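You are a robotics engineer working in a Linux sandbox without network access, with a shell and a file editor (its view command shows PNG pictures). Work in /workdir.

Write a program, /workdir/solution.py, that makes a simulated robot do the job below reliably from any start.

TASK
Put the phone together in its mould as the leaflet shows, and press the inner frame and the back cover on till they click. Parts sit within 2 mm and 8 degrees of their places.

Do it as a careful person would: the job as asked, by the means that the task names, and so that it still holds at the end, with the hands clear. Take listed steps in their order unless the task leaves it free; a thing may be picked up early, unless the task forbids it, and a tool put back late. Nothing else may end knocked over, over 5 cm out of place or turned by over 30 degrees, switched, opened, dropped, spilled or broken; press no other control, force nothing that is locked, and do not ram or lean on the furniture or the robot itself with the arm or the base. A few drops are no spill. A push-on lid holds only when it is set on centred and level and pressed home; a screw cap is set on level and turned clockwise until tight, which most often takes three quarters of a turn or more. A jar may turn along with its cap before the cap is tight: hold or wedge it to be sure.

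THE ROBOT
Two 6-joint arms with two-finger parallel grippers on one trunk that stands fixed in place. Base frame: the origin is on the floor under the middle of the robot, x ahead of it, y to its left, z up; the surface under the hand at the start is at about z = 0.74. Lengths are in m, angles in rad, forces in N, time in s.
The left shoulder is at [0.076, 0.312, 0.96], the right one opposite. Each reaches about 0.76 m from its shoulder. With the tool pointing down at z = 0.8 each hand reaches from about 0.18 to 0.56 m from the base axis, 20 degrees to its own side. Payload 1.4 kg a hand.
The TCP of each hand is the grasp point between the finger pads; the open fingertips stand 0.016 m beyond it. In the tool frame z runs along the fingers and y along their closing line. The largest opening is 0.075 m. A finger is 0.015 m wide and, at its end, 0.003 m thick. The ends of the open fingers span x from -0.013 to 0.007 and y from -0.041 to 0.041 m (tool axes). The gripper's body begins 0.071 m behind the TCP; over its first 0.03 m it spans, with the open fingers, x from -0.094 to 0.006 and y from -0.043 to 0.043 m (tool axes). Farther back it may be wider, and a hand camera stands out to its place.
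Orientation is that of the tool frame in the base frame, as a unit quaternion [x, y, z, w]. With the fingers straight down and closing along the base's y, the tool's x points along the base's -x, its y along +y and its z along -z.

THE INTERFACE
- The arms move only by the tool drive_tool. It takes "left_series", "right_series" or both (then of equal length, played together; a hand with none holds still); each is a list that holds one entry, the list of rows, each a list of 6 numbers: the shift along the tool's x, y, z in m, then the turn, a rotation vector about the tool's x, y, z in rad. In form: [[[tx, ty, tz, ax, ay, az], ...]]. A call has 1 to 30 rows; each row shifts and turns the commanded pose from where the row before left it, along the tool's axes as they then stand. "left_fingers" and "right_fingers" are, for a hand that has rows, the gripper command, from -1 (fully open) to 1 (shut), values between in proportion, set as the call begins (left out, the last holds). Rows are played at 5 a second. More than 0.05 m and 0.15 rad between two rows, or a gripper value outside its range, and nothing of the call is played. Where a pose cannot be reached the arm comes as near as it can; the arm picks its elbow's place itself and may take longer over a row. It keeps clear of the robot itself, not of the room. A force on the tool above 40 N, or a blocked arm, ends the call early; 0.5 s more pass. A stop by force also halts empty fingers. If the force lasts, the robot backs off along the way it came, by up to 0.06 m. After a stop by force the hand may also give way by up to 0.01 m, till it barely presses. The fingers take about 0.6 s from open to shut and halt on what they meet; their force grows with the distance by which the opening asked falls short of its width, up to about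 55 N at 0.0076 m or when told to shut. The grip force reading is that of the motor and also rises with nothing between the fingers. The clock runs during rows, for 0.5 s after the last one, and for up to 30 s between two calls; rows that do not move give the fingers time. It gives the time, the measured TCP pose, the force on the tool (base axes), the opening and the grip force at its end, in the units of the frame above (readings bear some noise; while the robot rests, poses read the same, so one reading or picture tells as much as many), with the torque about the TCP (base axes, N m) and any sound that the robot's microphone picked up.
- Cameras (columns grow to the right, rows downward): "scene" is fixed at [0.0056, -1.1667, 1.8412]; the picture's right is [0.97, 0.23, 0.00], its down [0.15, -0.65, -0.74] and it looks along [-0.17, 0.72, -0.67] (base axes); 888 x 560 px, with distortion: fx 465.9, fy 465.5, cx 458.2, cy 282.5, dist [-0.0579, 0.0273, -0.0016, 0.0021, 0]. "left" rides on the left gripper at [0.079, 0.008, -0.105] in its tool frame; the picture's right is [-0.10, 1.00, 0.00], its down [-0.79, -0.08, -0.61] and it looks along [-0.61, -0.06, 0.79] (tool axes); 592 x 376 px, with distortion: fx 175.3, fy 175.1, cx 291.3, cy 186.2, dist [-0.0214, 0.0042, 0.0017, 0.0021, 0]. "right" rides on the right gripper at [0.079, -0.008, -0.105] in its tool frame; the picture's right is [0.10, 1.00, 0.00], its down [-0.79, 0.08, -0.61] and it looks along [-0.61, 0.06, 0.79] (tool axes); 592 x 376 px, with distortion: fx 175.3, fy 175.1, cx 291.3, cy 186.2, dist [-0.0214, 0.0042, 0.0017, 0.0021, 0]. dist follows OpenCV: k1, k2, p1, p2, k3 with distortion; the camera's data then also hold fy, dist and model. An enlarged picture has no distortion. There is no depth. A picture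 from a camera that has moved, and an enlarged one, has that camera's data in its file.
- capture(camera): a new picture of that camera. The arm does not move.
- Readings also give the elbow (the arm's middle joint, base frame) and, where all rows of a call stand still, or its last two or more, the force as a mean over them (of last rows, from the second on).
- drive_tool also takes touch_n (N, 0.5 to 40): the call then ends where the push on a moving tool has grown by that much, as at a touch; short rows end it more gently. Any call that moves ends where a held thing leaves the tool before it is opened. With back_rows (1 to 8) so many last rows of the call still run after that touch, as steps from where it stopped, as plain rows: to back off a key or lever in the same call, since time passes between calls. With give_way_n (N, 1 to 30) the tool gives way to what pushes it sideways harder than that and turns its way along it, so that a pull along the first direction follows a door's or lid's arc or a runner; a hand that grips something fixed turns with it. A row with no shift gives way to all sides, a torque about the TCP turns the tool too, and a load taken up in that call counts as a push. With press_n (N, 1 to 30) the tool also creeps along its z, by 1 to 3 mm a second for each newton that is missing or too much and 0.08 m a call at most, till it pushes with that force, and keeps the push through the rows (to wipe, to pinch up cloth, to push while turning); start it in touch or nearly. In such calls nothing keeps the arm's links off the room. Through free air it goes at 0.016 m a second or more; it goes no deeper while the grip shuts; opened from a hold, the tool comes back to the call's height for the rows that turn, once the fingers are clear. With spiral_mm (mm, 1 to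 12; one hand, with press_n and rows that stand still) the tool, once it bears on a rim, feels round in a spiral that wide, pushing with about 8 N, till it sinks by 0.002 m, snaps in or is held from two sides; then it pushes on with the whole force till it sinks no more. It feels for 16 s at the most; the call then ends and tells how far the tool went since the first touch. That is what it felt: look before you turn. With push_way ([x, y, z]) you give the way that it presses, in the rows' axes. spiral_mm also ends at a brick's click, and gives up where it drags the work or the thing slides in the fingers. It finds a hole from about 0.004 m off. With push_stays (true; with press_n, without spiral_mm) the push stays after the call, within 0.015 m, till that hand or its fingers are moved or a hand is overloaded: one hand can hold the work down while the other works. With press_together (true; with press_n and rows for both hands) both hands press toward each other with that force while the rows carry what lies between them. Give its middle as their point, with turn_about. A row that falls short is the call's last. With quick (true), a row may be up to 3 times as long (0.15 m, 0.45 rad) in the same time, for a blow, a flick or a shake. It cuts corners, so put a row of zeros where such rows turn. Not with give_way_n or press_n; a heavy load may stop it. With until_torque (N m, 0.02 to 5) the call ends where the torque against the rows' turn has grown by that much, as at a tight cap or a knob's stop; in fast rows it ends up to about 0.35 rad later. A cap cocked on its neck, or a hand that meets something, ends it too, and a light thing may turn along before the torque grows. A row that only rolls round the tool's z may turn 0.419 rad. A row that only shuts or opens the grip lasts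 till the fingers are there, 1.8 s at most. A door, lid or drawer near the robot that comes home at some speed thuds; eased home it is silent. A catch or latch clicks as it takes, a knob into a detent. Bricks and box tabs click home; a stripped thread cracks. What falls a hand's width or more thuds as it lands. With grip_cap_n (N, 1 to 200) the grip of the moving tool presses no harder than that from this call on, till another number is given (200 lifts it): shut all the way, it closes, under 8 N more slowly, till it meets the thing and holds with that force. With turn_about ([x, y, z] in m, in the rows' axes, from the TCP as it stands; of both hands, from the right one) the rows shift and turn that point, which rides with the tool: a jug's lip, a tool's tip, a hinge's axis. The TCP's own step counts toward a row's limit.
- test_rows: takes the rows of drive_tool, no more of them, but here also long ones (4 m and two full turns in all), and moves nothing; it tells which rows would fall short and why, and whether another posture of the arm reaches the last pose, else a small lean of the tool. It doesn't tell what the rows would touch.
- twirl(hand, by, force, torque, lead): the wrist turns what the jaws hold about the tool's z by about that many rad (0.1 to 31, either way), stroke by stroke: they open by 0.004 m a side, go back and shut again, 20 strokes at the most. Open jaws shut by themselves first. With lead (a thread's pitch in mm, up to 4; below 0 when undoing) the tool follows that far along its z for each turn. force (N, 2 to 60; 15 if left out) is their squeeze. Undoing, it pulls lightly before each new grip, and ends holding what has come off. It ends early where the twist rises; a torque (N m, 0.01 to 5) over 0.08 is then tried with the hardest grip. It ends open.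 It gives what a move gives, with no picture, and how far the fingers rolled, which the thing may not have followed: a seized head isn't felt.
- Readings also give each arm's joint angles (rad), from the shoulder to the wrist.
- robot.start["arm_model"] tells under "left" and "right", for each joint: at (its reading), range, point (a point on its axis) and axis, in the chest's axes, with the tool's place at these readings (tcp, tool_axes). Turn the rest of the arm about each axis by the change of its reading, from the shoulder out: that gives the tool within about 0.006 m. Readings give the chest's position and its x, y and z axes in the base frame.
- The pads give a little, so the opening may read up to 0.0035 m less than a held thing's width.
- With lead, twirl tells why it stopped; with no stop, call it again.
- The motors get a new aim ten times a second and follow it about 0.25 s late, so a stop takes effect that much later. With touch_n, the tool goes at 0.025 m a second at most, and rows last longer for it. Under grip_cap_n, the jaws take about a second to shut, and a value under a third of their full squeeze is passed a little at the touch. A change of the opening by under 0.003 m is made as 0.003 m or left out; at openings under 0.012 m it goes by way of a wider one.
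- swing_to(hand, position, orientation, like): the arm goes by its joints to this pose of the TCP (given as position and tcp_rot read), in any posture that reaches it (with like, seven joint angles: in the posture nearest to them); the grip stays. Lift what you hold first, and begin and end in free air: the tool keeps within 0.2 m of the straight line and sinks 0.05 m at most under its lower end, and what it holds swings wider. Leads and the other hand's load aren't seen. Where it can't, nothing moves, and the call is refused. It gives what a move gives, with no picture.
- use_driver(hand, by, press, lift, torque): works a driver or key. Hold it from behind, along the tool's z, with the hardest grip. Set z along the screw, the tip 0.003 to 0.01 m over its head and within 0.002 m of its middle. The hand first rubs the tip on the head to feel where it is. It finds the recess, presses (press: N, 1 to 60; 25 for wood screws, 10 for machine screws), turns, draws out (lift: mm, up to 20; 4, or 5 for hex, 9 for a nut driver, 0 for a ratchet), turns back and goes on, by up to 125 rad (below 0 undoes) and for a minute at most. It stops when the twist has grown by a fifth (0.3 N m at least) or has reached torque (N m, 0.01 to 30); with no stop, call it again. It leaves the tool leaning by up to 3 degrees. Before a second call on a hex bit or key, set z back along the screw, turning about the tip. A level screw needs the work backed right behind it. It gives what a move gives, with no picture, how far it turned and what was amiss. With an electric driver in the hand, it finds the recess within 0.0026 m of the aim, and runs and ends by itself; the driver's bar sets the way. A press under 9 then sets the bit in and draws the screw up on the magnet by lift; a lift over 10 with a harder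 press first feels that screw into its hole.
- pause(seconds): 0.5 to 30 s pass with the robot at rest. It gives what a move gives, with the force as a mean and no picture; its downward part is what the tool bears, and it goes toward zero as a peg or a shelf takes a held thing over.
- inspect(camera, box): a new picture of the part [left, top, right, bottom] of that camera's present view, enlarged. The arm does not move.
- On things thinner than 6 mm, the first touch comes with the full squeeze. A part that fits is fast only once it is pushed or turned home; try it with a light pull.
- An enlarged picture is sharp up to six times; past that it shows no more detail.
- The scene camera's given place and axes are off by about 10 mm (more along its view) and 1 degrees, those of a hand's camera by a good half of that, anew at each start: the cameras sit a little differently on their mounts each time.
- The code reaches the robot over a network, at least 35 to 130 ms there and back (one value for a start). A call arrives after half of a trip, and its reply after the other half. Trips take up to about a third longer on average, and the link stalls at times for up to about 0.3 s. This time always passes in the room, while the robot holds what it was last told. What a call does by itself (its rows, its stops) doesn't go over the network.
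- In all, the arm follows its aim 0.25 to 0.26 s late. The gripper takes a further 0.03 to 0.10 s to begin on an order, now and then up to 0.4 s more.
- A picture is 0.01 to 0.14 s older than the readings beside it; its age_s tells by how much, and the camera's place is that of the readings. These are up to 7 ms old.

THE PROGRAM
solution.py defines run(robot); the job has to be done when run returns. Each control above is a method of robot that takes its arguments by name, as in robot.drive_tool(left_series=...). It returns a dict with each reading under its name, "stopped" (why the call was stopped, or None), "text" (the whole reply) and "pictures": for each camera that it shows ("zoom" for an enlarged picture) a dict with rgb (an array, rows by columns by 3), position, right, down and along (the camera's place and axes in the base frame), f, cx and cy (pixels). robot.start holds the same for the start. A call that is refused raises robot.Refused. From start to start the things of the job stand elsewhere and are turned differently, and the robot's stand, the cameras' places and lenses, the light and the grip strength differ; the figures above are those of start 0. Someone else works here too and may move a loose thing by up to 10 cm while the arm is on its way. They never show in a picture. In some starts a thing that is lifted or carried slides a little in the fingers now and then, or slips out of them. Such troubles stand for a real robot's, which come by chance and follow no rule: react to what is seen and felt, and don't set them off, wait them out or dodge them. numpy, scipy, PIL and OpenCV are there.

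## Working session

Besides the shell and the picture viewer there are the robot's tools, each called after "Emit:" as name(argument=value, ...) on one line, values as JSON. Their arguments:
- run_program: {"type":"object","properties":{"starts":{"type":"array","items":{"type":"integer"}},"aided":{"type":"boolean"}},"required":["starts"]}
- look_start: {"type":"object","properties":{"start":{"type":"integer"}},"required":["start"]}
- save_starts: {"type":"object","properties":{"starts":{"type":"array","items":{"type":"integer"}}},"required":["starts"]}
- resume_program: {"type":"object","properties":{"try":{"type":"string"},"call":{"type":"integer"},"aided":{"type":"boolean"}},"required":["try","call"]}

Start 0 reads:
time_s: 0.0
left_position: [0.2538, 0.4727, 0.9643]
left_tcp_rot: [-0.003, 1.0, 0.006, -0.004]
left_force: [0.7, 0.5, 0.1]
left_moment: [-0.03, 0.01, -0.02]
left_grip_width: 0.0751
left_gripper_force: 0.1
left_joint angles: [-0.62, 0.086, 0.0, 1.799, 1.257, 1.587, -0.613]
left_elbow: [0.0949, 0.3251, 1.223]
right_position: [0.301, -0.1445, 0.9659]
right_tcp_rot: [-0.002, 1.0, 0.009, 0.003]
right_force: [0.0, -0.3, 0.0]
right_moment: [0.01, 0.0, 0.01]
right_grip_width: 0.0751
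right_gripper_force: 0.1
right_joint angles: [0.494, 0.188, 0.0, 1.674, 1.265, 1.559, 0.49]
right_elbow: [0.1212, -0.2669, 1.2191]
chest position: [0.0001, 0.0002, 0.96]
chest axes: [[1.0, 0.0004, 0.0], [-0.0004, 1.0, 0.0], [0.0, 0.0, 1.0]]
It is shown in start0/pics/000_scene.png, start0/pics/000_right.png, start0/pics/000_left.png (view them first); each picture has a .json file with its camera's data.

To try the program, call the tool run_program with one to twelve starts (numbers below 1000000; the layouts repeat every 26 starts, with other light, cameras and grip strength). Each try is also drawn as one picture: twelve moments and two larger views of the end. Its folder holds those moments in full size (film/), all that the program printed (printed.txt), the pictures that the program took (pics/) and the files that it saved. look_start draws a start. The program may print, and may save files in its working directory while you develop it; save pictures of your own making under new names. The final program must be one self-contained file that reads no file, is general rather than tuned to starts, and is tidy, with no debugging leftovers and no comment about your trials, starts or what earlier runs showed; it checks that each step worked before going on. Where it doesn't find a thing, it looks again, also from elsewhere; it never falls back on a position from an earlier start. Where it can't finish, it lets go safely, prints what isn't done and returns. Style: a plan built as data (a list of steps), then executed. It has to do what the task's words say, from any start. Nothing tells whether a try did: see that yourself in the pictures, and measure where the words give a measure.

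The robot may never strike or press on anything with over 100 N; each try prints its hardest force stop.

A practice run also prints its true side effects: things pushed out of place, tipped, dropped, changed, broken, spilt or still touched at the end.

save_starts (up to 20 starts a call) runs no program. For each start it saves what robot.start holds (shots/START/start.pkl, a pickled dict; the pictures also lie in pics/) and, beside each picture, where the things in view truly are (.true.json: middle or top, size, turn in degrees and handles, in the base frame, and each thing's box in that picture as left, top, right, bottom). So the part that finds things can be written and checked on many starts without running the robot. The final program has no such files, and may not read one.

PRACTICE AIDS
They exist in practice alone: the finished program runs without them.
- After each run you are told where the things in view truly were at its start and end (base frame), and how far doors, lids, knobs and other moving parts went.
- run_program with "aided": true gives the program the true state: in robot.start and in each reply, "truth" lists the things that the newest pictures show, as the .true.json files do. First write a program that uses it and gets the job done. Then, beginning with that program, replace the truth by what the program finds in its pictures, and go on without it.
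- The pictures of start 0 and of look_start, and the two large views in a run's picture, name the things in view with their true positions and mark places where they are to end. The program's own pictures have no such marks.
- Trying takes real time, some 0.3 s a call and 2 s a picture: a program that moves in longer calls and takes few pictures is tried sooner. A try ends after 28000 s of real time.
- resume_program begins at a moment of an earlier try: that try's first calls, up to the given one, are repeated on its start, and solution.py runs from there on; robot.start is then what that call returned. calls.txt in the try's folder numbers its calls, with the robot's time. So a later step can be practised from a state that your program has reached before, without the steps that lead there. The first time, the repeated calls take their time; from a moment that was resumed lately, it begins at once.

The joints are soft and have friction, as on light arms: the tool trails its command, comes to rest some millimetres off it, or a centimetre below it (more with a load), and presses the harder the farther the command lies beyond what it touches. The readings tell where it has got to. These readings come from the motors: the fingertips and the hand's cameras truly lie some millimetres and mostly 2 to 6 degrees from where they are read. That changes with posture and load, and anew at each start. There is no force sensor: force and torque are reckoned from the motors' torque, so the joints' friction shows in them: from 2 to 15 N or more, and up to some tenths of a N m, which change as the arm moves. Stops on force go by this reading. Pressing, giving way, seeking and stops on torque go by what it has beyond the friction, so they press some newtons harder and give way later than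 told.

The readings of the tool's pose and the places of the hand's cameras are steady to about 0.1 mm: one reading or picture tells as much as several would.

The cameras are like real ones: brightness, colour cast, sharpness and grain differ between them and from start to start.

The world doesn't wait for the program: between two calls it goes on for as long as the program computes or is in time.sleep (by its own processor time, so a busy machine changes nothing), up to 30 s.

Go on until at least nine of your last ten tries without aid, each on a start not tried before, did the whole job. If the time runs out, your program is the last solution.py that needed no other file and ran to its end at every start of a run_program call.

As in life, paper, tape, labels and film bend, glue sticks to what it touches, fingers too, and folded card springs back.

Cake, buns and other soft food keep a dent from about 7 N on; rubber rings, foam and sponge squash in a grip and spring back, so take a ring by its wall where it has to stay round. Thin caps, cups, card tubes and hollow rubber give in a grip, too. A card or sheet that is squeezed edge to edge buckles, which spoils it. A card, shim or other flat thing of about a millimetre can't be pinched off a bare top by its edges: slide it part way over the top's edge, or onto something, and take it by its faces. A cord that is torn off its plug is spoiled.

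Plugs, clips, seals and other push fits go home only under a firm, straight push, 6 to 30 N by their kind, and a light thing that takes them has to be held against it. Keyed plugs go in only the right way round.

```bash
cd /workdir; ls -laR . | head -50; cat start0/pics/*.json | head -150; nproc; free -g; python3 -V
```

```text
.:
total 16
drwxr-xr-x  4 agent agent 4096 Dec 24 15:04 .
drwxr-xr-x 22 root  root  4096 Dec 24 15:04 ..
drwxr-xr-x  2 agent agent 4096 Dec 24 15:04 pics
drwxr-xr-x  3 agent agent 4096 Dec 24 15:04 start0

./pics:
total 8
drwxr-xr-x 2 agent agent 4096 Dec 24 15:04 .
drwxr-xr-x 4 agent agent 4096 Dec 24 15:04 ..

./start0:
total 12
drwxr-xr-x 3 agent agent 4096 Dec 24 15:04 .
drwxr-xr-x 4 agent agent 4096 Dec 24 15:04 ..
drwxr-xr-x 2 agent agent 4096 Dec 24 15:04 pics

./start0/pics:
total 1440
drwxr-xr-x 2 agent agent   4096 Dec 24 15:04 .
drwxr-xr-x 3 agent agent   4096 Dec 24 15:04 ..
-rw-r--r-- 1 agent agent    276 Jan  1  1970 000_left.json
-rw-r--r-- 1 agent agent 278426 Jan  1  1970 000_left.png
-rw-r--r-- 1 agent agent    273 Jan  1  1970 000_right.json
-rw-r--r-- 1 agent agent 380484 Jan  1  1970 000_right.png
-rw-r--r-- 1 agent agent    276 Jan  1  1970 000_scene.json
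-rw-r--r-- 1 agent agent 791362 Jan  1  1970 000_scene.png
{"position": [0.1751, 0.4782, 1.0707], "right": [0.0907, 0.9958, 0.012], "down": [0.7916, -0.0794, 0.6059], "along": [0.6043, -0.0455, -0.7955], "f": 175.3, "cx": 291.3, "cy": 186.2, "fy": 175.1, "dist": [-0.0214, 0.0042, 0.0017, 0.0021, 0], "model": "radial", "age_s": 0.039}{"position": [0.2216, -0.1543, 1.07], "right": [-0.1011, 0.9947, 0.0169], "down": [0.7805, 0.0688, 0.6215], "along": [0.617, 0.076, -0.7833], "f": 175.3, "cx": 291.3, "cy": 186.2, "fy": 175.1, "dist": [-0.0214, 0.0042, 0.0017, 0.0021, 0], "model": "radial", "age_s": 0.032}{"position": [0.0056, -1.1667, 1.8412], "right": [0.9741, 0.226, 0.0], "down": [0.1515, -0.6529, -0.7421], "along": [-0.1677, 0.7229, -0.6703], "f": 465.9, "cx": 458.2, "cy": 282.5, "fy": 465.5, "dist": [-0.0579, 0.0273, -0.0016, 0.0021, 0], "model": "radial", "age_s": 0.048}2
               total        used        free      shared  buff/cache   available
Mem:               3           0           3           0           0           3
Swap:              0           0           0
Python 3.13.15
```

View /workdir/start0/pics/000_scene.png

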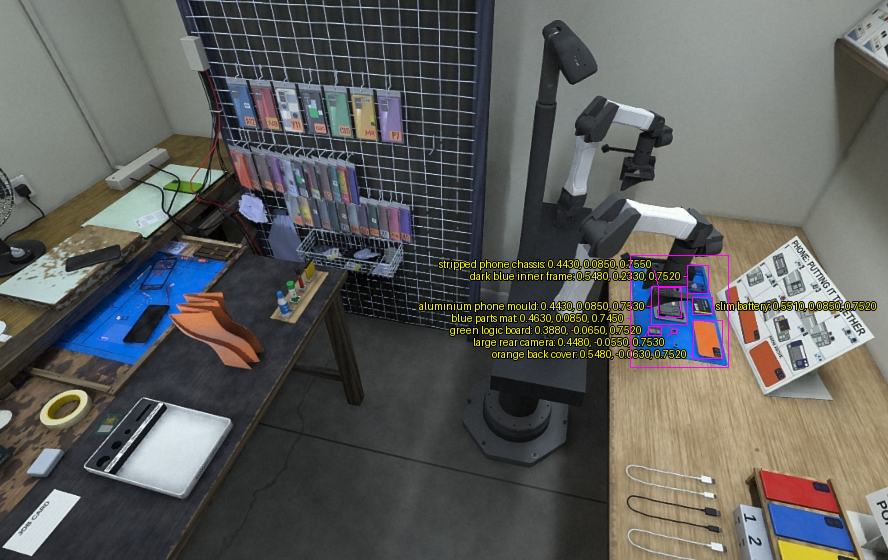

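View /workdir/start0/pics/000_right.png

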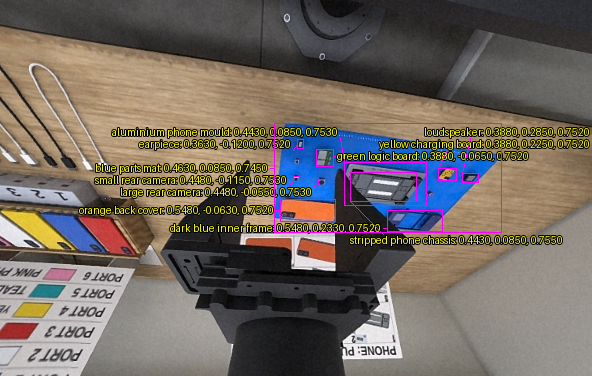

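View /workdir/start0/pics/000_left.png

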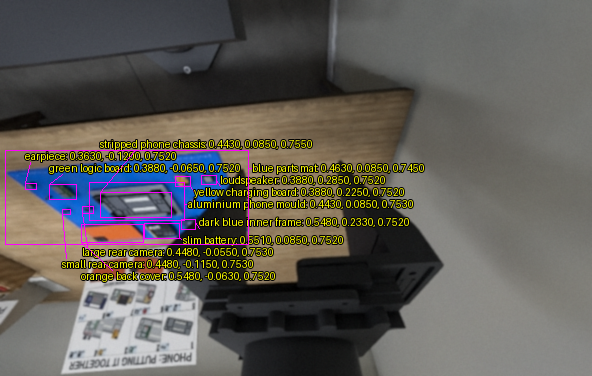

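Emit:
save_starts(starts=[0,1,2,3,4,5,6,7,8,9,10,11,12])

```text
shots/0: start.pkl, pics/000_scene.true.json, pics/000_right.true.json, pics/000_left.true.json
shots/1: start.pkl, pics/000_scene.true.json, pics/000_right.true.json, pics/000_left.true.json
shots/2: start.pkl, pics/000_scene.true.json, pics/000_right.true.json, pics/000_left.true.json
shots/3: start.pkl, pics/000_scene.true.json, pics/000_right.true.json, pics/000_left.true.json
shots/4: start.pkl, pics/000_scene.true.json, pics/000_right.true.json, pics/000_left.true.json
shots/5: start.pkl, pics/000_scene.true.json, pics/000_right.true.json, pics/000_left.true.json
shots/6: start.pkl, pics/000_scene.true.json, pics/000_right.true.json, pics/000_left.true.json
shots/7: start.pkl, pics/000_scene.true.json, pics/000_right.true.json, pics/000_left.true.json
shots/8: start.pkl, pics/000_scene.true.json, pics/000_right.true.json, pics/000_left.true.json
shots/9: start.pkl, pics/000_scene.true.json, pics/000_right.true.json, pics/000_left.true.json
shots/10: start.pkl, pics/000_scene.true.json, pics/000_right.true.json, pics/000_left.true.json
shots/11: start.pkl, pics/000_scene.true.json, pics/000_right.true.json, pics/000_left.true.json
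shots/12: start.pkl, pics/000_scene.true.json, pics/000_right.true.json, pics/000_left.true.json
```

Emit:
look_start(start=1)

```text
time_s: 0.0
left_position: [0.2744, 0.4485, 1.0083]
left_tcp_rot: [-0.004, 1.0, 0.008, 0.002]
left_force: [0.1, 0.8, 0.4]
left_moment: [0.02, 0.05, -0.02]
left_grip_width: 0.075
left_gripper_force: 0.0
left_joint angles: [-0.517, 0.093, 0.0, 1.614, 1.422, 1.583, -0.51]
left_elbow: [0.0989, 0.3221, 1.2231]
right_position: [0.345, -0.1942, 0.9664]
right_tcp_rot: [-0.001, 1.0, 0.009, 0.006]
right_force: [0.3, -0.2, 0.6]
right_moment: [0.01, 0.02, -0.03]
right_grip_width: 0.075
right_gripper_force: 0.0
right_joint angles: [0.305, 0.265, 0.0, 1.576, 1.283, 1.557, 0.304]
right_elbow: [0.1451, -0.2729, 1.2149]
chest position: [0.0002, 0.0, 0.9601]
chest axes: [[1.0, 0.0, 0.0], [0.0, 1.0, 0.0], [0.0, 0.0, 1.0]]
pictures: runs/002_start1/pics/000_scene.png, runs/002_start1/pics/000_right.png, runs/002_start1/pics/000_left.png
```

```bash
cd /workdir; cat shots/0/pics/000_scene.true.json; echo; cat shots/0/pics/000_right.true.json; echo; cat shots/1/pics/000_right.true.json; python3 -c "
import pickle
d=pickle.load(open('shots/0/start.pkl','rb'))
for k,v in d.items():
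    if k=='pictures':
        for c,p in v.items(): print(c,{a:(b.shape if hasattr(b,'shape') else b) for a,b in p.items()})
    else: print(k,v)
"; pip list 2>/dev/null
```

```text
{"time_s": 0.0, "things": [{"name": "green logic board", "centre": [0.388, -0.065, 0.752], "size": [0.03, 0.039, 0.004], "yaw": -87.0, "tilt": 0, "foot_top_z": [0.75, 0.754], "box": [648, 326, 661, 335]}, {"name": "yellow charging board", "centre": [0.388, 0.225, 0.752], "size": [0.024, 0.028, 0.004], "yaw": -94.0, "tilt": 0, "foot_top_z": [0.75, 0.754]}, {"name": "large rear camera", "centre": [0.448, -0.055, 0.753], "size": [0.015, 0.015, 0.006], "yaw": -84.0, "tilt": 0, "foot_top_z": [0.75, 0.755], "box": [671, 329, 677, 333]}, {"name": "small rear camera", "centre": [0.448, -0.115, 0.753], "size": [0.011, 0.011, 0.005], "yaw": -92.0, "tilt": 0, "foot_top_z": [0.75, 0.755]}, {"name": "earpiece", "centre": [0.363, -0.12, 0.752], "size": [0.008, 0.015, 0.004], "yaw": -94.0, "tilt": 0, "foot_top_z": [0.75, 0.754]}, {"name": "loudspeaker", "centre": [0.388, 0.285, 0.752], "size": [0.024, 0.019, 0.004], "yaw": -84.0, "tilt": 0, "foot_top_z": [0.75, 0.754]}, {"name": "slim battery", "centre": [0.551, 0.085, 0.752], "size": [0.07, 0.056, 0.004], "yaw": -87.0, "tilt": 0, "foot_top_z": [0.75, 0.754], "box": [692, 297, 712, 314]}, {"name": "dark blue inner frame", "centre": [0.548, 0.233, 0.752], "size": [0.15, 0.068, 0.004], "yaw": -90.0, "tilt": 0, "foot_top_z": [0.75, 0.754], "box": [687, 265, 708, 293]}, {"name": "orange back cover", "centre": [0.548, -0.063, 0.752], "size": [0.15, 0.068, 0.003], "yaw": -90.0, "tilt": 0, "foot_top_z": [0.75, 0.753], "box": [693, 320, 722, 358]}, {"name": "stripped phone chassis", "centre": [0.443, 0.085, 0.755], "size": [0.15, 0.068, 0.005], "yaw": -90.0, "tilt":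 0, "foot_top_z": [0.753, 0.758], "box": [658, 287, 681, 317]}, {"name": "aluminium phone mould", "centre": [0.443, 0.085, 0.753], "size": [0.184, 0.102, 0.02], "yaw": -90.0, "tilt": 0, "foot_top_z": [0.743, 0.763], "box": [651, 286, 687, 324]}, {"name": "blue parts mat", "centre": [0.463, 0.085, 0.745], "size": [0.48, 0.27, 0.01], "yaw": -90.0, "tilt": 0, "foot_top_z": [0.74, 0.75], "box": [630, 255, 728, 367]}]}
{"time_s": 0.0, "things": [{"name": "green logic board", "centre": [0.388, -0.065, 0.752], "size": [0.03, 0.039, 0.004], "yaw": -87.0, "tilt": 0, "foot_top_z": [0.75, 0.754], "box": [316, 149, 333, 166]}, {"name": "yellow charging board", "centre": [0.388, 0.225, 0.752], "size": [0.024, 0.028, 0.004], "yaw": -94.0, "tilt": 0, "foot_top_z": [0.75, 0.754], "box": [438, 168, 456, 180]}, {"name": "large rear camera", "centre": [0.448, -0.055, 0.753], "size": [0.015, 0.015, 0.006], "yaw": -84.0, "tilt": 0, "foot_top_z": [0.75, 0.755], "box": [318, 179, 325, 185]}, {"name": "small rear camera", "centre": [0.448, -0.115, 0.753], "size": [0.011, 0.011, 0.005], "yaw": -92.0, "tilt": 0, "foot_top_z": [0.75, 0.755], "box": [293, 176, 299, 181]}, {"name": "earpiece", "centre": [0.363, -0.12, 0.752], "size": [0.008, 0.015, 0.004], "yaw": -94.0, "tilt": 0, "foot_top_z": [0.75, 0.754], "box": [297, 139, 303, 148]}, {"name": "loudspeaker", "centre": [0.388, 0.285, 0.752], "size": [0.024, 0.019, 0.004], "yaw": -84.0, "tilt": 0, "foot_top_z": [0.75, 0.754], "box": [462, 173, 478, 182]}, {"name": "slim battery", "centre": [0.551, 0.085, 0.752], "size": [0.07, 0.056, 0.004], "yaw": -87.0, "tilt": 0, "foot_top_z": [0.75, 0.754]}, {"name": "dark blue inner frame", "centre": [0.548, 0.233, 0.752], "size": [0.15, 0.068, 0.004], "yaw": -90.0, "tilt": 0, "foot_top_z": [0.75, 0.754], "box":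 [387, 210, 442, 231]}, {"name": "orange back cover", "centre": [0.548, -0.063, 0.752], "size": [0.15, 0.068, 0.003], "yaw": -90.0, "tilt": 0, "foot_top_z": [0.75, 0.753], "box": [280, 199, 335, 221]}, {"name": "stripped phone chassis", "centre": [0.443, 0.085, 0.755], "size": [0.15, 0.068, 0.005], "yaw": -90.0, "tilt": 0, "foot_top_z": [0.753, 0.758], "box": [350, 172, 416, 201]}, {"name": "aluminium phone mould", "centre": [0.443, 0.085, 0.753], "size": [0.184, 0.102, 0.02], "yaw": -90.0, "tilt": 0, "foot_top_z": [0.743, 0.763], "box": [344, 162, 426, 205]}, {"name": "blue parts mat", "centre": [0.463, 0.085, 0.745], "size": [0.48, 0.27, 0.01], "yaw": -90.0, "tilt": 0, "foot_top_z": [0.74, 0.75], "box": [274, 123, 501, 232]}]}
{"time_s": 0.0, "things": [{"name": "green logic board", "centre": [0.388, -0.115, 0.752], "size": [0.03, 0.039, 0.004], "yaw": -87.0, "tilt": 0, "foot_top_z": [0.75, 0.754], "box": [325, 129, 344, 150]}, {"name": "yellow charging board", "centre": [0.388, 0.175, 0.752], "size": [0.024, 0.028, 0.004], "yaw": -94.0, "tilt": 0, "foot_top_z": [0.75, 0.754], "box": [468, 147, 491, 162]}, {"name": "large rear camera", "centre": [0.448, -0.105, 0.753], "size": [0.015, 0.015, 0.006], "yaw": -84.0, "tilt": 0, "foot_top_z": [0.75, 0.755], "box": [328, 164, 337, 171]}, {"name": "small rear camera", "centre": [0.448, -0.165, 0.753], "size": [0.011, 0.011, 0.005], "yaw": -92.0, "tilt": 0, "foot_top_z": [0.75, 0.755], "box": [301, 162, 307, 169]}, {"name": "tiny selfie camera", "centre": [0.403, -0.17, 0.752], "size": [0.008, 0.008, 0.004], "yaw": -87.0, "tilt": 0, "foot_top_z": [0.75, 0.754]}, {"name": "earpiece", "centre": [0.363, -0.17, 0.752], "size": [0.008, 0.015, 0.004], "yaw": -94.0, "tilt": 0, "foot_top_z": [0.75, 0.754], "box": [304, 120, 311, 129]},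 {"name": "loudspeaker", "centre": [0.388, 0.235, 0.752], "size": [0.024, 0.019, 0.004], "yaw": -84.0, "tilt": 0, "foot_top_z": [0.75, 0.754], "box": [498, 153, 520, 163]}, {"name": "vibration motor", "centre": [0.448, 0.175, 0.752], "size": [0.01, 0.01, 0.004], "yaw": -92.0, "tilt": 0, "foot_top_z": [0.75, 0.754], "box": [457, 177, 463, 182]}, {"name": "slim battery", "centre": [0.551, 0.035, 0.752], "size": [0.07, 0.056, 0.004], "yaw": -87.0, "tilt": 0, "foot_top_z": [0.75, 0.754], "box": [365, 200, 397, 218]}, {"name": "dark blue inner frame", "centre": [0.548, 0.183, 0.752], "size": [0.15, 0.068, 0.004], "yaw": -90.0, "tilt": 0, "foot_top_z": [0.75, 0.754], "box": [403, 200, 474, 225]}, {"name": "orange back cover", "centre": [0.548, -0.113, 0.752], "size": [0.15, 0.068, 0.003], "yaw": -90.0, "tilt": 0, "foot_top_z": [0.75, 0.753], "box": [289, 190, 353, 214]}, {"name": "stripped phone chassis", "centre": [0.443, 0.035, 0.755], "size": [0.15, 0.068, 0.005], "yaw": -90.0, "tilt": 0, "foot_top_z": [0.753, 0.758], "box": [361, 155, 442, 189]}, {"name": "aluminium phone mould", "centre": [0.443, 0.035, 0.753], "size": [0.184, 0.102, 0.02], "yaw": -90.0, "tilt": 0, "foot_top_z": [0.743, 0.763], "box": [348, 144, 454, 194]}, {"name": "blue parts mat", "centre": [0.463, 0.035, 0.745], "size": [0.48, 0.27, 0.01], "yaw": -90.0, "tilt": 0, "foot_top_z": [0.74, 0.75], "box": [282, 101, 549, 226]}]}stopped None
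text time_s: 0.0
left_position: [0.2538, 0.4727, 0.9643]
left_tcp_rot: [-0.003, 1.0, 0.006, -0.004]
left_force: [0.7, 0.5, 0.1]
left_moment: [-0.03, 0.01, -0.02]
left_grip_width: 0.0751
left_gripper_force: 0.1
left_joint angles: [-0.62, 0.086, 0.0, 1.799, 1.257, 1.587, -0.613]
left_elbow: [0.0949, 0.3251, 1.223]
right_position: [0.301, -0.1445, 0.9659]
right_tcp_rot: [-0.002, 1.0, 0.009, 0.003]
right_force: [0.0, -0.3, 0.0]
right_moment: [0.01, 0.0, 0.01]
right_grip_width: 0.0751
right_gripper_force: 0.1
right_joint angles: [0.494, 0.188, 0.0, 1.674, 1.265, 1.559, 0.49]
right_elbow: [0.1212, -0.2669, 1.2191]
chest position: [0.0001, 0.0002, 0.96]
chest axes: [[1.0, 0.0004, 0.0], [-0.0004, 1.0, 0.0], [0.0, 0.0, 1.0]]
time_s 0.0
left_position [0.2538, 0.4727, 0.9643]
left_tcp_rot [-0.003, 1.0, 0.006, -0.004]
left_force [0.7, 0.5, 0.1]
left_moment [-0.03, 0.01, -0.02]
left_grip_width 0.0751
left_gripper_force 0.1
left_joint angles [-0.62, 0.086, 0.0, 1.799, 1.257, 1.587, -0.613]
left_elbow [0.0949, 0.3251, 1.223]
right_position [0.301, -0.1445, 0.9659]
right_tcp_rot [-0.002, 1.0, 0.009, 0.003]
right_force [0.0, -0.3, 0.0]
right_moment [0.01, 0.0, 0.01]
right_grip_width 0.0751
right_gripper_force 0.1
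right_joint angles [0.494, 0.188, 0.0, 1.674, 1.265, 1.559, 0.49]
right_elbow [0.1212, -0.2669, 1.2191]
chest position [0.0001, 0.0002, 0.96]
chest axes [[1.0, 0.0004, 0.0], [-0.0004, 1.0, 0.0], [0.0, 0.0, 1.0]]
scene {'position': (3,), 'right': (3,), 'down': (3,), 'along': (3,), 'f': 465.9, 'cx': 458.2, 'cy': 282.5, 'fy': 465.5, 'dist': (5,), 'model': 'radial', 'age_s': 0.048, 'rgb': (560, 888, 3)}
right {'position': (3,), 'right': (3,), 'down': (3,), 'along': (3,), 'f': 175.3, 'cx': 291.3, 'cy': 186.2, 'fy': 175.1, 'dist': (5,), 'model': 'radial', 'age_s': 0.032, 'rgb': (376, 592, 3)}
left {'position': (3,), 'right': (3,), 'down': (3,), 'along': (3,), 'f': 175.3, 'cx': 291.3, 'cy': 186.2, 'fy': 175.1, 'dist': (5,), 'model': 'radial', 'age_s': 0.039, 'rgb': (376, 592, 3)}
arm_model {'left': {'at': [-0.61889, 0.0857, 0.0, 1.79909, 1.25716, 1.5865, -0.61261], 'range': [[-2.58309, 3.01942], [-1.53589, 2.05949], [0.0, 0.0], [0.03491, 3.05433], [-1.53589, 1.53589], [0.03491, 3.10669], [-2.05949, 2.05949]], 'point': [[0.06, 0.3, -0.0409], [0.0763, 0.3116, 0.0], [0.0763, 0.3116, 0.0], [0.0947, 0.3247, 0.263], [0.2996, 0.4706, 0.2445], [0.3317, 0.4936, 0.1705], [0.2992, 0.4711, 0.1352]], 'axis': [[0.0, 0.0, -1.0], [-0.5802, 0.8145, 0.0], [0.0, 0.0, 0.0], [-0.5802, 0.8145, 0.0], [-0.5802, 0.8145, 0.0], [0.8145, 0.5802, -0.0002], [0.0093, -0.0127, 0.9999]], 'slides': [False, False, False, False, False, False, False], 'tcp': [0.254, 0.4725, 0.0046], 'tool_axes': [[-0.9999, -0.0064, 0.0092], [-0.0063, 0.9999, 0.0128], [-0.0093, 0.0127, -0.9999]]}, 'right': {'at': [0.49358, 0.18797, 0.0, 1.67395, 1.26484, 1.5584, 0.49044], 'range': [[-2.58309, 3.01942], [-1.53589, 2.05949], [0.0, 0.0], [0.03491, 3.05433], [-1.53589, 1.53589], [0.03491, 3.10669], [-2.05949, 2.05949]], 'point': [[0.06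, -0.3, -0.0409], [0.0776, -0.2905, 0.0], [0.0776, -0.2905, 0.0], [0.1211, -0.2671, 0.2593], [0.3429, -0.1478, 0.2465], [0.3787, -0.1286, 0.1731], [0.3441, -0.1467, 0.1372]], 'axis': [[0.0, 0.0, 1.0], [-0.4737, 0.8807, 0.0], [0.0, 0.0, 0.0], [-0.4737, 0.8807, 0.0], [-0.4737, 0.8807, 0.0], [-0.8806, -0.4737, -0.0147], [0.0071, 0.0178, -0.9998]], 'slides': [False, False, False, False, False, False, False], 'tcp': [0.3011, -0.1445, 0.0059], 'tool_axes': [[-1.0, -0.0031, -0.0071], [-0.0032, 0.9998, 0.0178], [0.0071, 0.0178, -0.9998]]}}
```

View /workdir/runs/002_start1/pics/000_scene.png

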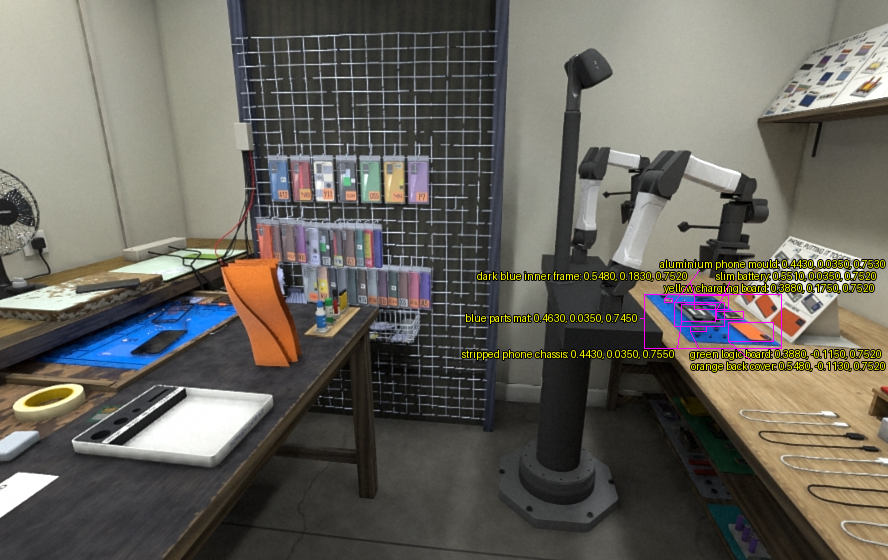

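Emit:
save_starts(starts=[13,14,15,16,17,18,19,20,21,22,23,24,25,26,27])

```text
shots/13: start.pkl, pics/000_scene.true.json, pics/000_right.true.json, pics/000_left.true.json
shots/14: start.pkl, pics/000_scene.true.json, pics/000_right.true.json, pics/000_left.true.json
shots/15: start.pkl, pics/000_scene.true.json, pics/000_right.true.json, pics/000_left.true.json
shots/16: start.pkl, pics/000_scene.true.json, pics/000_right.true.json, pics/000_left.true.json
shots/17: start.pkl, pics/000_scene.true.json, pics/000_right.true.json, pics/000_left.true.json
shots/18: start.pkl, pics/000_scene.true.json, pics/000_right.true.json, pics/000_left.true.json
shots/19: start.pkl, pics/000_scene.true.json, pics/000_right.true.json, pics/000_left.true.json
shots/20: start.pkl, pics/000_scene.true.json, pics/000_right.true.json, pics/000_left.true.json
shots/21: start.pkl, pics/000_scene.true.json, pics/000_right.true.json, pics/000_left.true.json
shots/22: start.pkl, pics/000_scene.true.json, pics/000_right.true.json, pics/000_left.true.json
shots/23: start.pkl, pics/000_scene.true.json, pics/000_right.true.json, pics/000_left.true.json
shots/24: start.pkl, pics/000_scene.true.json, pics/000_right.true.json, pics/000_left.true.json
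shots/25: start.pkl, pics/000_scene.true.json, pics/000_right.true.json, pics/000_left.true.json
shots/26: start.pkl, pics/000_scene.true.json, pics/000_right.true.json, pics/000_left.true.json
shots/27: start.pkl, pics/000_scene.true.json, pics/000_right.true.json, pics/000_left.true.json
```

```bash
cd /workdir; cat > /tmp/tab.py <<'E'
import json,glob,pickle
import numpy as np
for s in range(28):
    T={}
    for f in glob.glob(f'shots/{s}/pics/*.true.json'):
        for t in json.load(open(f))['things']: T[t['name']]=t
    d=pickle.load(open(f'shots/{s}/start.pkl','rb'))
    print(s,'L',d['left_position'],'R',d['right_position'],'scene',np.round(d['pictures']['scene']['position'],2), d['pictures']['scene']['f'], d['pictures']['left']['f'],d['pictures']['right']['f'])
    m=T.get('aluminium phone mould')
    print('   mould',m['centre'],m['yaw'], len(T))
    a=np.radians(m['yaw']);R=np.array([[np.cos(a),np.sin(a)],[-np.sin(a),np.cos(a)]])
    print('   ',' '.join(f"{n.split()[-2][:3] if len(n.split())>1 else ''}{n.split()[-1][:4]}:{np.round(1000*R@(np.array(t['centre'][:2])-m['centre'][:2])).astype(int).tolist()},{t['yaw']-m['yaw']:.0f}" for n,t in sorted(T.items())))
E
python3 /tmp/tab.py
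```

```text
0 L [0.2538, 0.4727, 0.9643] R [0.301, -0.1445, 0.9659] scene [ 0.01 -1.17  1.84] 465.9 175.3 175.3
   mould [0.443, 0.085, 0.753] -90.0 12
    phomoul:[0, 0],0 parmat:[0, 20],0 innfram:[-148, 105],0 earp:[205, -80],-4 logboar:[150, -55],3 reacame:[140, 5],6 loud:[-200, -55],6 baccove:[148, 105],0 slibatt:[0, 108],3 reacame:[200, 5],-2 phochas:[0, 0],0 chaboar:[-140, -55],-4
1 L [0.2744, 0.4485, 1.0083] R [0.345, -0.1942, 0.9664] scene [-0.24 -1.5   1.28] 444.9 175.3 175.3
   mould [0.443, 0.035, 0.753] -90.0 14
    phomoul:[0, 0],0 parmat:[0, 20],0 innfram:[-148, 105],0 earp:[205, -80],-4 logboar:[150, -55],3 reacame:[140, 5],6 loud:[-200, -55],6 baccove:[148, 105],0 slibatt:[0, 108],3 reacame:[200, 5],-2 phochas:[0, 0],0 selcame:[205, -40],3 vibmoto:[-140, 5],-2 chaboar:[-140, -55],-4
2 L [0.3341, 0.2146, 0.9867] R [0.2599, -0.0892, 1.0036] scene [-0.37 -1.63  1.81] 624.8 175.3 175.3
   mould [0.443, 0.135, 0.753] -90.0 13
    phomoul:[0, 0],0 parmat:[0, 20],0 innfram:[-148, 105],0 earp:[205, -80],-4 logboar:[150, -55],3 reacame:[140, 5],6 loud:[-200, -55],6 baccove:[148, 105],0 pholeaf:[-67, 289],3 slibatt:[0, 108],3 reacame:[200, 5],-2 phochas:[0, 0],0 chaboar:[-140, -55],-4
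3 L [0.2709, 0.2891, 0.9645] R [0.3154, -0.3481, 0.9637] scene [ 0.63 -1.39  2.26] 669.8 175.3 175.3
   mould [0.43, 0.338, 0.753] -45.0 12
    phomoul:[0, 0],0 parmat:[0, 20],0 innfram:[-148, 105],0 logboar:[150, -55],3 reacame:[139, 5],6 loud:[-200, -54],6 baccove:[148, 105],0 slibatt:[0, 107],3 reacame:[200, 5],-2 phochas:[0, 0],0 vibmoto:[-141, 5],-2 chaboar:[-140, -55],-4
4 L [0.268, 0.0498, 0.9664] R [0.3424, -0.3044, 0.9877] scene [-1.39 -1.25  2.05] 554.9 175.3 175.3
   mould [0.393, -0.065, 0.753] -90.0 15
    phomoul:[0, 0],0 parmat:[0, 20],0 innfram:[-148, 105],0 earp:[205, -80],-4 logboar:[150, -55],3 reacame:[140, 5],6 loud:[-200, -55],6 baccove:[148, 105],0 pholeaf:[-126, 284],-3 slibatt:[0, 108],3 reacame:[200, 5],-2 phochas:[0, 0],0 selcame:[205, -40],3 vibmoto:[-140, 5],-2 chaboar:[-140, -55],-4
5 L [0.2874, 0.4204, 0.9648] R [0.3466, -0.19, 0.9658] scene [-0.46 -1.43  2.17] 631.1 175.3 175.3
   mould [0.393, -0.015, 0.753] -90.0 15
    phomoul:[0, 0],0 parmat:[0, 20],0 innfram:[-148, 105],0 earp:[205, -80],-4 logboar:[150, -55],3 reacame:[140, 5],6 loud:[-200, -55],6 baccove:[148, 105],0 pholeaf:[-59, 280],-1 slibatt:[0, 108],3 reacame:[200, 5],-2 phochas:[0, 0],0 selcame:[205, -40],3 vibmoto:[-140, 5],-2 chaboar:[-140, -55],-4
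6 L [0.344, 0.1984, 0.9658] R [0.2675, -0.4548, 0.9645] scene [ 0.1  -1.52  1.24] 470.8 175.3 175.3
   mould [0.493, 0.085, 0.753] -90.0 12
    phomoul:[0, 0],0 parmat:[0, 20],0 innfram:[-148, 105],0 earp:[205, -80],-4 logboar:[150, -55],3 reacame:[140, 5],6 loud:[-200, -55],6 baccove:[148, 105],0 slibatt:[0, 108],3 reacame:[200, 5],-2 phochas:[0, 0],0 chaboar:[-140, -55],-4
7 L [0.3359, 0.2091, 0.9656] R [0.284, -0.4301, 1.0104] scene [-0.18 -0.43  2.33] 512.4 175.3 175.3
   mould [0.443, 0.135, 0.753] -90.0 14
    phomoul:[0, 0],0 parmat:[0, 20],0 bluphon:[723, 208],0 innfram:[-148, 105],0 earp:[205, -80],-4 logboar:[150, -55],3 reacame:[140, 5],6 loud:[-200, -55],6 baccove:[148, 105],0 redphon:[645, 208],0 slibatt:[0, 108],3 reacame:[200, 5],-2 phochas:[0, 0],0 chaboar:[-140, -55],-4
8 L [0.2868, 0.4212, 0.9633] R [0.3305, -0.216, 0.9957] scene [-0.68 -1.33  2.25] 680.3 175.3 175.3
   mould [0.393, -0.015, 0.753] -90.0 14
    phomoul:[0, 0],0 parmat:[0, 20],0 innfram:[-148, 105],0 earp:[205, -80],-4 logboar:[150, -55],3 reacame:[140, 5],6 loud:[-200, -55],6 baccove:[148, 105],0 slibatt:[0, 108],3 reacame:[200, 5],-2 phochas:[0, 0],0 selcame:[205, -40],3 vibmoto:[-140, 5],-2 chaboar:[-140, -55],-4
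9 L [0.2857, 0.4305, 0.9641] R [0.3396, -0.2022, 0.966] scene [-0.7  -1.56  1.99] 644.8 175.3 175.3
   mould [0.493, -0.015, 0.753] -90.0 12
    phomoul:[0, 0],0 parmat:[0, 20],0 innfram:[-148, 105],0 earp:[205, -80],-4 logboar:[150, -55],3 reacame:[140, 5],6 loud:[-200, -55],6 baccove:[148, 105],0 slibatt:[0, 108],3 reacame:[200, 5],-2 phochas:[0, 0],0 chaboar:[-140, -55],-4
10 L [0.2744, 0.4507, 0.9643] R [0.2997, -0.1476, 0.966] scene [-0.67 -1.55  1.91] 630.2 175.3 175.3
   mould [0.443, 0.035, 0.753] -90.0 12
    phomoul:[0, 0],0 parmat:[0, 20],0 innfram:[-148, 105],0 earp:[205, -80],-4 logboar:[150, -55],3 reacame:[140, 5],6 loud:[-200, -55],6 baccove:[148, 105],0 slibatt:[0, 108],3 reacame:[200, 5],-2 phochas:[0, 0],0 chaboar:[-140, -55],-4
11 L [0.3174, 0.111, 0.9666] R [0.302, -0.1434, 0.9663] scene [-0.85 -1.64  1.8 ] 672.7 175.3 175.3
   mould [0.443, 0.035, 0.753] -90.0 13
    phomoul:[0, 0],0 parmat:[0, 20],0 innfram:[-148, 105],0 earp:[205, -80],-4 logboar:[150, -55],3 reacame:[140, 5],6 loud:[-200, -55],6 baccove:[148, 105],0 slibatt:[0, 108],3 reacame:[200, 5],-2 phochas:[0, 0],0 selcame:[205, -40],3 chaboar:[-140, -55],-4
12 L [0.2937, 0.4426, 0.9651] R [0.3148, -0.3479, 0.9613] scene [ 0.54 -1.39  2.31] 691.1 175.3 175.3
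   mould [0.43, 0.338, 0.753] -45.0 13
    phomoul:[0, 0],0 parmat:[0, 20],0 innfram:[-148, 105],0 earp:[205, -81],-4 logboar:[150, -55],3 reacame:[139, 5],6 loud:[-200, -54],6 baccove:[148, 105],0 pholeaf:[66, 323],-16 slibatt:[0, 107],3 phochas:[0, 0],0 vibmoto:[-141, 5],-2 chaboar:[-140, -55],-4
13 L [0.3151, 0.1055, 0.9665] R [0.3428, -0.1983, 0.9664] scene [-0.04  0.36  2.32] 570.0 175.3 175.3
   mould [0.443, 0.035, 0.753] -90.0 13
    phomoul:[0, 0],0 parmat:[0, 20],0 innfram:[-148, 105],0 earp:[205, -80],-4 logboar:[150, -55],3 reacame:[140, 5],6 loud:[-200, -55],6 baccove:[148, 105],0 slibatt:[0, 108],3 reacame:[200, 5],-2 phochas:[0, 0],0 vibmoto:[-140, 5],-2 chaboar:[-140, -55],-4
14 L [0.2843, 0.4303, 0.9948] R [0.3135, -0.2404, 0.9652] scene [-0.61 -2.03  2.  ] 726.7 175.3 175.3
   mould [0.493, -0.015, 0.753] -90.0 13
    phomoul:[0, 0],0 parmat:[0, 20],0 innfram:[-148, 105],0 earp:[205, -80],-4 logboar:[150, -55],3 reacame:[140, 5],6 loud:[-200, -55],6 baccove:[148, 105],0 slibatt:[0, 108],3 reacame:[200, 5],-2 phochas:[0, 0],0 selcame:[205, -40],3 chaboar:[-140, -55],-4
15 L [0.2711, 0.452, 0.9906] R [0.2528, -0.4735, 1.0239] scene [-0.49 -1.98  2.04] 726.7 175.3 175.3Traceback (most recent call last):
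  File "/tmp/tab.py", line 10, in <module>
    print('   mould',m['centre'],m['yaw'], len(T))
                     ~^^^^^^^^^^
TypeError: 'NoneType' object is not subscriptable
```

```bash
cd /workdir; sed -i 's/for s in range(28)/for s in range(15,28)/; s/    m=T.get(.aluminium phone mould.)/    m=T.get("aluminium phone mould") or T.get("blue parts mat")\n    if m is None: print(T.keys()); continue/' /tmp/tab.py; python3 /tmp/tab.py | cut -c1-420
python3 -c "
from PIL import Image
W=Image.new('RGB',(444*5,280*6))
for s in range(28):
    W.paste(Image.open(f'shots/{s}/pics/000_scene.png').resize((444,280)),((s%5)*444,(s//5)*280))
W.save('/tmp/all.png')
"
```

```text
15 L [0.2711, 0.452, 0.9906] R [0.2528, -0.4735, 1.0239] scene [-0.49 -1.98  2.04] 726.7 175.3 175.3
dict_keys(['green logic board', 'yellow charging board', 'large rear camera', 'earpiece', 'loudspeaker', 'slim battery', 'dark blue inner frame', 'orange back cover'])
16 L [0.2849, 0.4299, 0.9918] R [0.3453, -0.1927, 0.966] scene [-0.87 -1.15  1.82] 484.6 175.3 175.3
   mould [0.493, -0.015, 0.753] -90.0 12
    phomoul:[0, 0],0 parmat:[0, 20],0 innfram:[-148, 105],0 earp:[205, -80],-4 logboar:[150, -55],3 reacame:[140, 5],6 loud:[-200, -55],6 baccove:[148, 105],0 slibatt:[0, 108],3 reacame:[200, 5],-2 phochas:[0, 0],0 chaboar:[-140, -55],-4
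17 L [0.3193, 0.0994, 0.9669] R [0.3372, -0.2552, 0.9657] scene [ 0.16 -1.27  1.85] 487.0 175.3 175.3
   mould [0.443, -0.015, 0.753] -90.0 13
    phomoul:[0, 0],0 parmat:[0, 20],0 innfram:[-148, 105],0 earp:[205, -80],-4 logboar:[150, -55],3 reacame:[140, 5],6 loud:[-200, -55],6 baccove:[148, 105],0 pholeaf:[-61, 308],12 slibatt:[0, 108],3 reacame:[200, 5],-2 phochas:[0, 0],0 chaboar:[-140, -55],-4
18 L [0.3324, 0.2172, 0.9657] R [0.2805, -0.432, 0.9628] scene [-0.47 -1.78  1.39] 608.0 175.3 175.3
   mould [0.493, 0.135, 0.753] -90.0 12
    phomoul:[0, 0],0 parmat:[0, 20],0 innfram:[-148, 105],0 earp:[205, -80],-4 logboar:[150, -55],3 reacame:[140, 5],6 loud:[-200, -55],6 baccove:[148, 105],0 slibatt:[0, 108],3 reacame:[200, 5],-2 phochas:[0, 0],0 chaboar:[-140, -55],-4
19 L [0.2385, 0.4897, 0.9988] R [0.3172, -0.1029, 0.9868] scene [-0.04 -1.41  2.07] 592.3 175.3 175.3
   mould [0.493, 0.135, 0.753] -90.0 12
    phomoul:[0, 0],0 parmat:[0, 20],0 innfram:[-148, 105],0 earp:[205, -80],-4 logboar:[150, -55],3 reacame:[140, 5],6 loud:[-200, -55],6 baccove:[148, 105],0 slibatt:[0, 108],3 reacame:[200, 5],-2 phochas:[0, 0],0 chaboar:[-140, -55],-4
20 L [0.3205, 0.0917, 0.967] R [0.2517, -0.4756, 0.9633] scene [-0.05  0.3   2.28] 559.3 175.3 175.3
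   mould [0.493, 0.035, 0.753] -90.0 12
    phomoul:[0, 0],0 parmat:[0, 20],0 innfram:[-148, 105],0 earp:[205, -80],-4 logboar:[150, -55],3 reacame:[140, 5],6 loud:[-200, -55],6 baccove:[148, 105],0 slibatt:[0, 108],3 reacame:[200, 5],-2 phochas:[0, 0],0 chaboar:[-140, -55],-4
21 L [0.2565, 0.474, 0.9849] R [0.2966, -0.1468, 0.9662] scene [-0.02 -1.04  1.97] 478.8 175.3 175.3
   mould [0.443, 0.085, 0.753] -90.0 12
    phomoul:[0, 0],0 parmat:[0, 20],0 innfram:[-148, 105],0 earp:[205, -80],-4 logboar:[150, -55],3 reacame:[140, 5],6 loud:[-200, -55],6 baccove:[148, 105],0 slibatt:[0, 108],3 reacame:[200, 5],-2 phochas:[0, 0],0 chaboar:[-140, -55],-4
22 L [0.2861, 0.4264, 0.9638] R [0.2767, -0.1865, 1.0123] scene [-0.21 -1.21  1.98] 475.7 175.3 175.3
   mould [0.443, -0.015, 0.753] -90.0 13
    phomoul:[0, 0],0 parmat:[0, 20],0 innfram:[-148, 105],0 earp:[205, -80],-4 logboar:[150, -55],3 reacame:[140, 5],6 loud:[-200, -55],6 baccove:[148, 105],0 slibatt:[0, 108],3 reacame:[200, 5],-2 phochas:[0, 0],0 selcame:[205, -40],3 chaboar:[-140, -55],-4
23 L [0.1589, 0.5375, 0.9639] R [0.2736, 0.0201, 0.9661] scene [ 0.79 -1.02  1.95] 487.1 175.3 175.3
   mould [0.43, 0.338, 0.753] -45.0 11
    phomoul:[0, 0],0 parmat:[0, 20],0 innfram:[-148, 105],0 logboar:[150, -55],3 reacame:[139, 5],6 loud:[-200, -54],6 baccove:[148, 105],0 slibatt:[0, 107],3 phochas:[0, 0],0 vibmoto:[-141, 5],-2 chaboar:[-140, -55],-4
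24 L [0.2962, 0.4014, 0.9622] R [0.3105, -0.244, 1.0051] scene [-0.13 -1.59  2.07] 598.3 175.3 175.3
   mould [0.443, -0.065, 0.753] -90.0 12
    phomoul:[0, 0],0 parmat:[0, 20],0 innfram:[-148, 105],0 earp:[205, -80],-4 logboar:[150, -55],3 reacame:[140, 5],6 loud:[-200, -55],6 baccove:[148, 105],0 slibatt:[0, 108],3 reacame:[200, 5],-2 phochas:[0, 0],0 chaboar:[-140, -55],-4
25 L [0.2969, 0.4024, 0.9638] R [0.3147, -0.2383, 0.9927] scene [-0.33 -1.85  1.6 ] 583.9 175.3 175.3
   mould [0.443, -0.065, 0.753] -90.0 13
    phomoul:[0, 0],0 parmat:[0, 20],0 innfram:[-148, 105],0 earp:[205, -80],-4 logboar:[150, -55],3 reacame:[140, 5],6 loud:[-200, -55],6 baccove:[148, 105],0 slibatt:[0, 108],3 reacame:[200, 5],-2 phochas:[0, 0],0 selcame:[205, -40],3 chaboar:[-140, -55],-4
26 L [0.2943, 0.1562, 0.9864] R [0.308, -0.1291, 0.9978] scene [ 0.04 -1.59  1.92] 593.1 175.3 175.3
   mould [0.443, 0.085, 0.753] -90.0 12
    phomoul:[0, 0],0 parmat:[0, 20],0 innfram:[-148, 105],0 earp:[205, -80],-4 logboar:[150, -55],3 reacame:[140, 5],6 loud:[-200, -55],6 baccove:[148, 105],0 slibatt:[0, 108],3 reacame:[200, 5],-2 phochas:[0, 0],0 chaboar:[-140, -55],-4
27 L [0.275, 0.4522, 0.9668] R [0.2875, -0.1701, 1.0302] scene [-0.22 -1.31  1.73] 469.1 175.3 175.3
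   mould [0.443, 0.035, 0.753] -90.0 12
    phomoul:[0, 0],0 parmat:[0, 20],0 innfram:[-148, 105],0 earp:[205, -80],-4 logboar:[150, -55],3 reacame:[140, 5],6 loud:[-200, -55],6 baccove:[148, 105],0 slibatt:[0, 108],3 reacame:[200, 5],-2 phochas:[0, 0],0 chaboar:[-140, -55],-4
```

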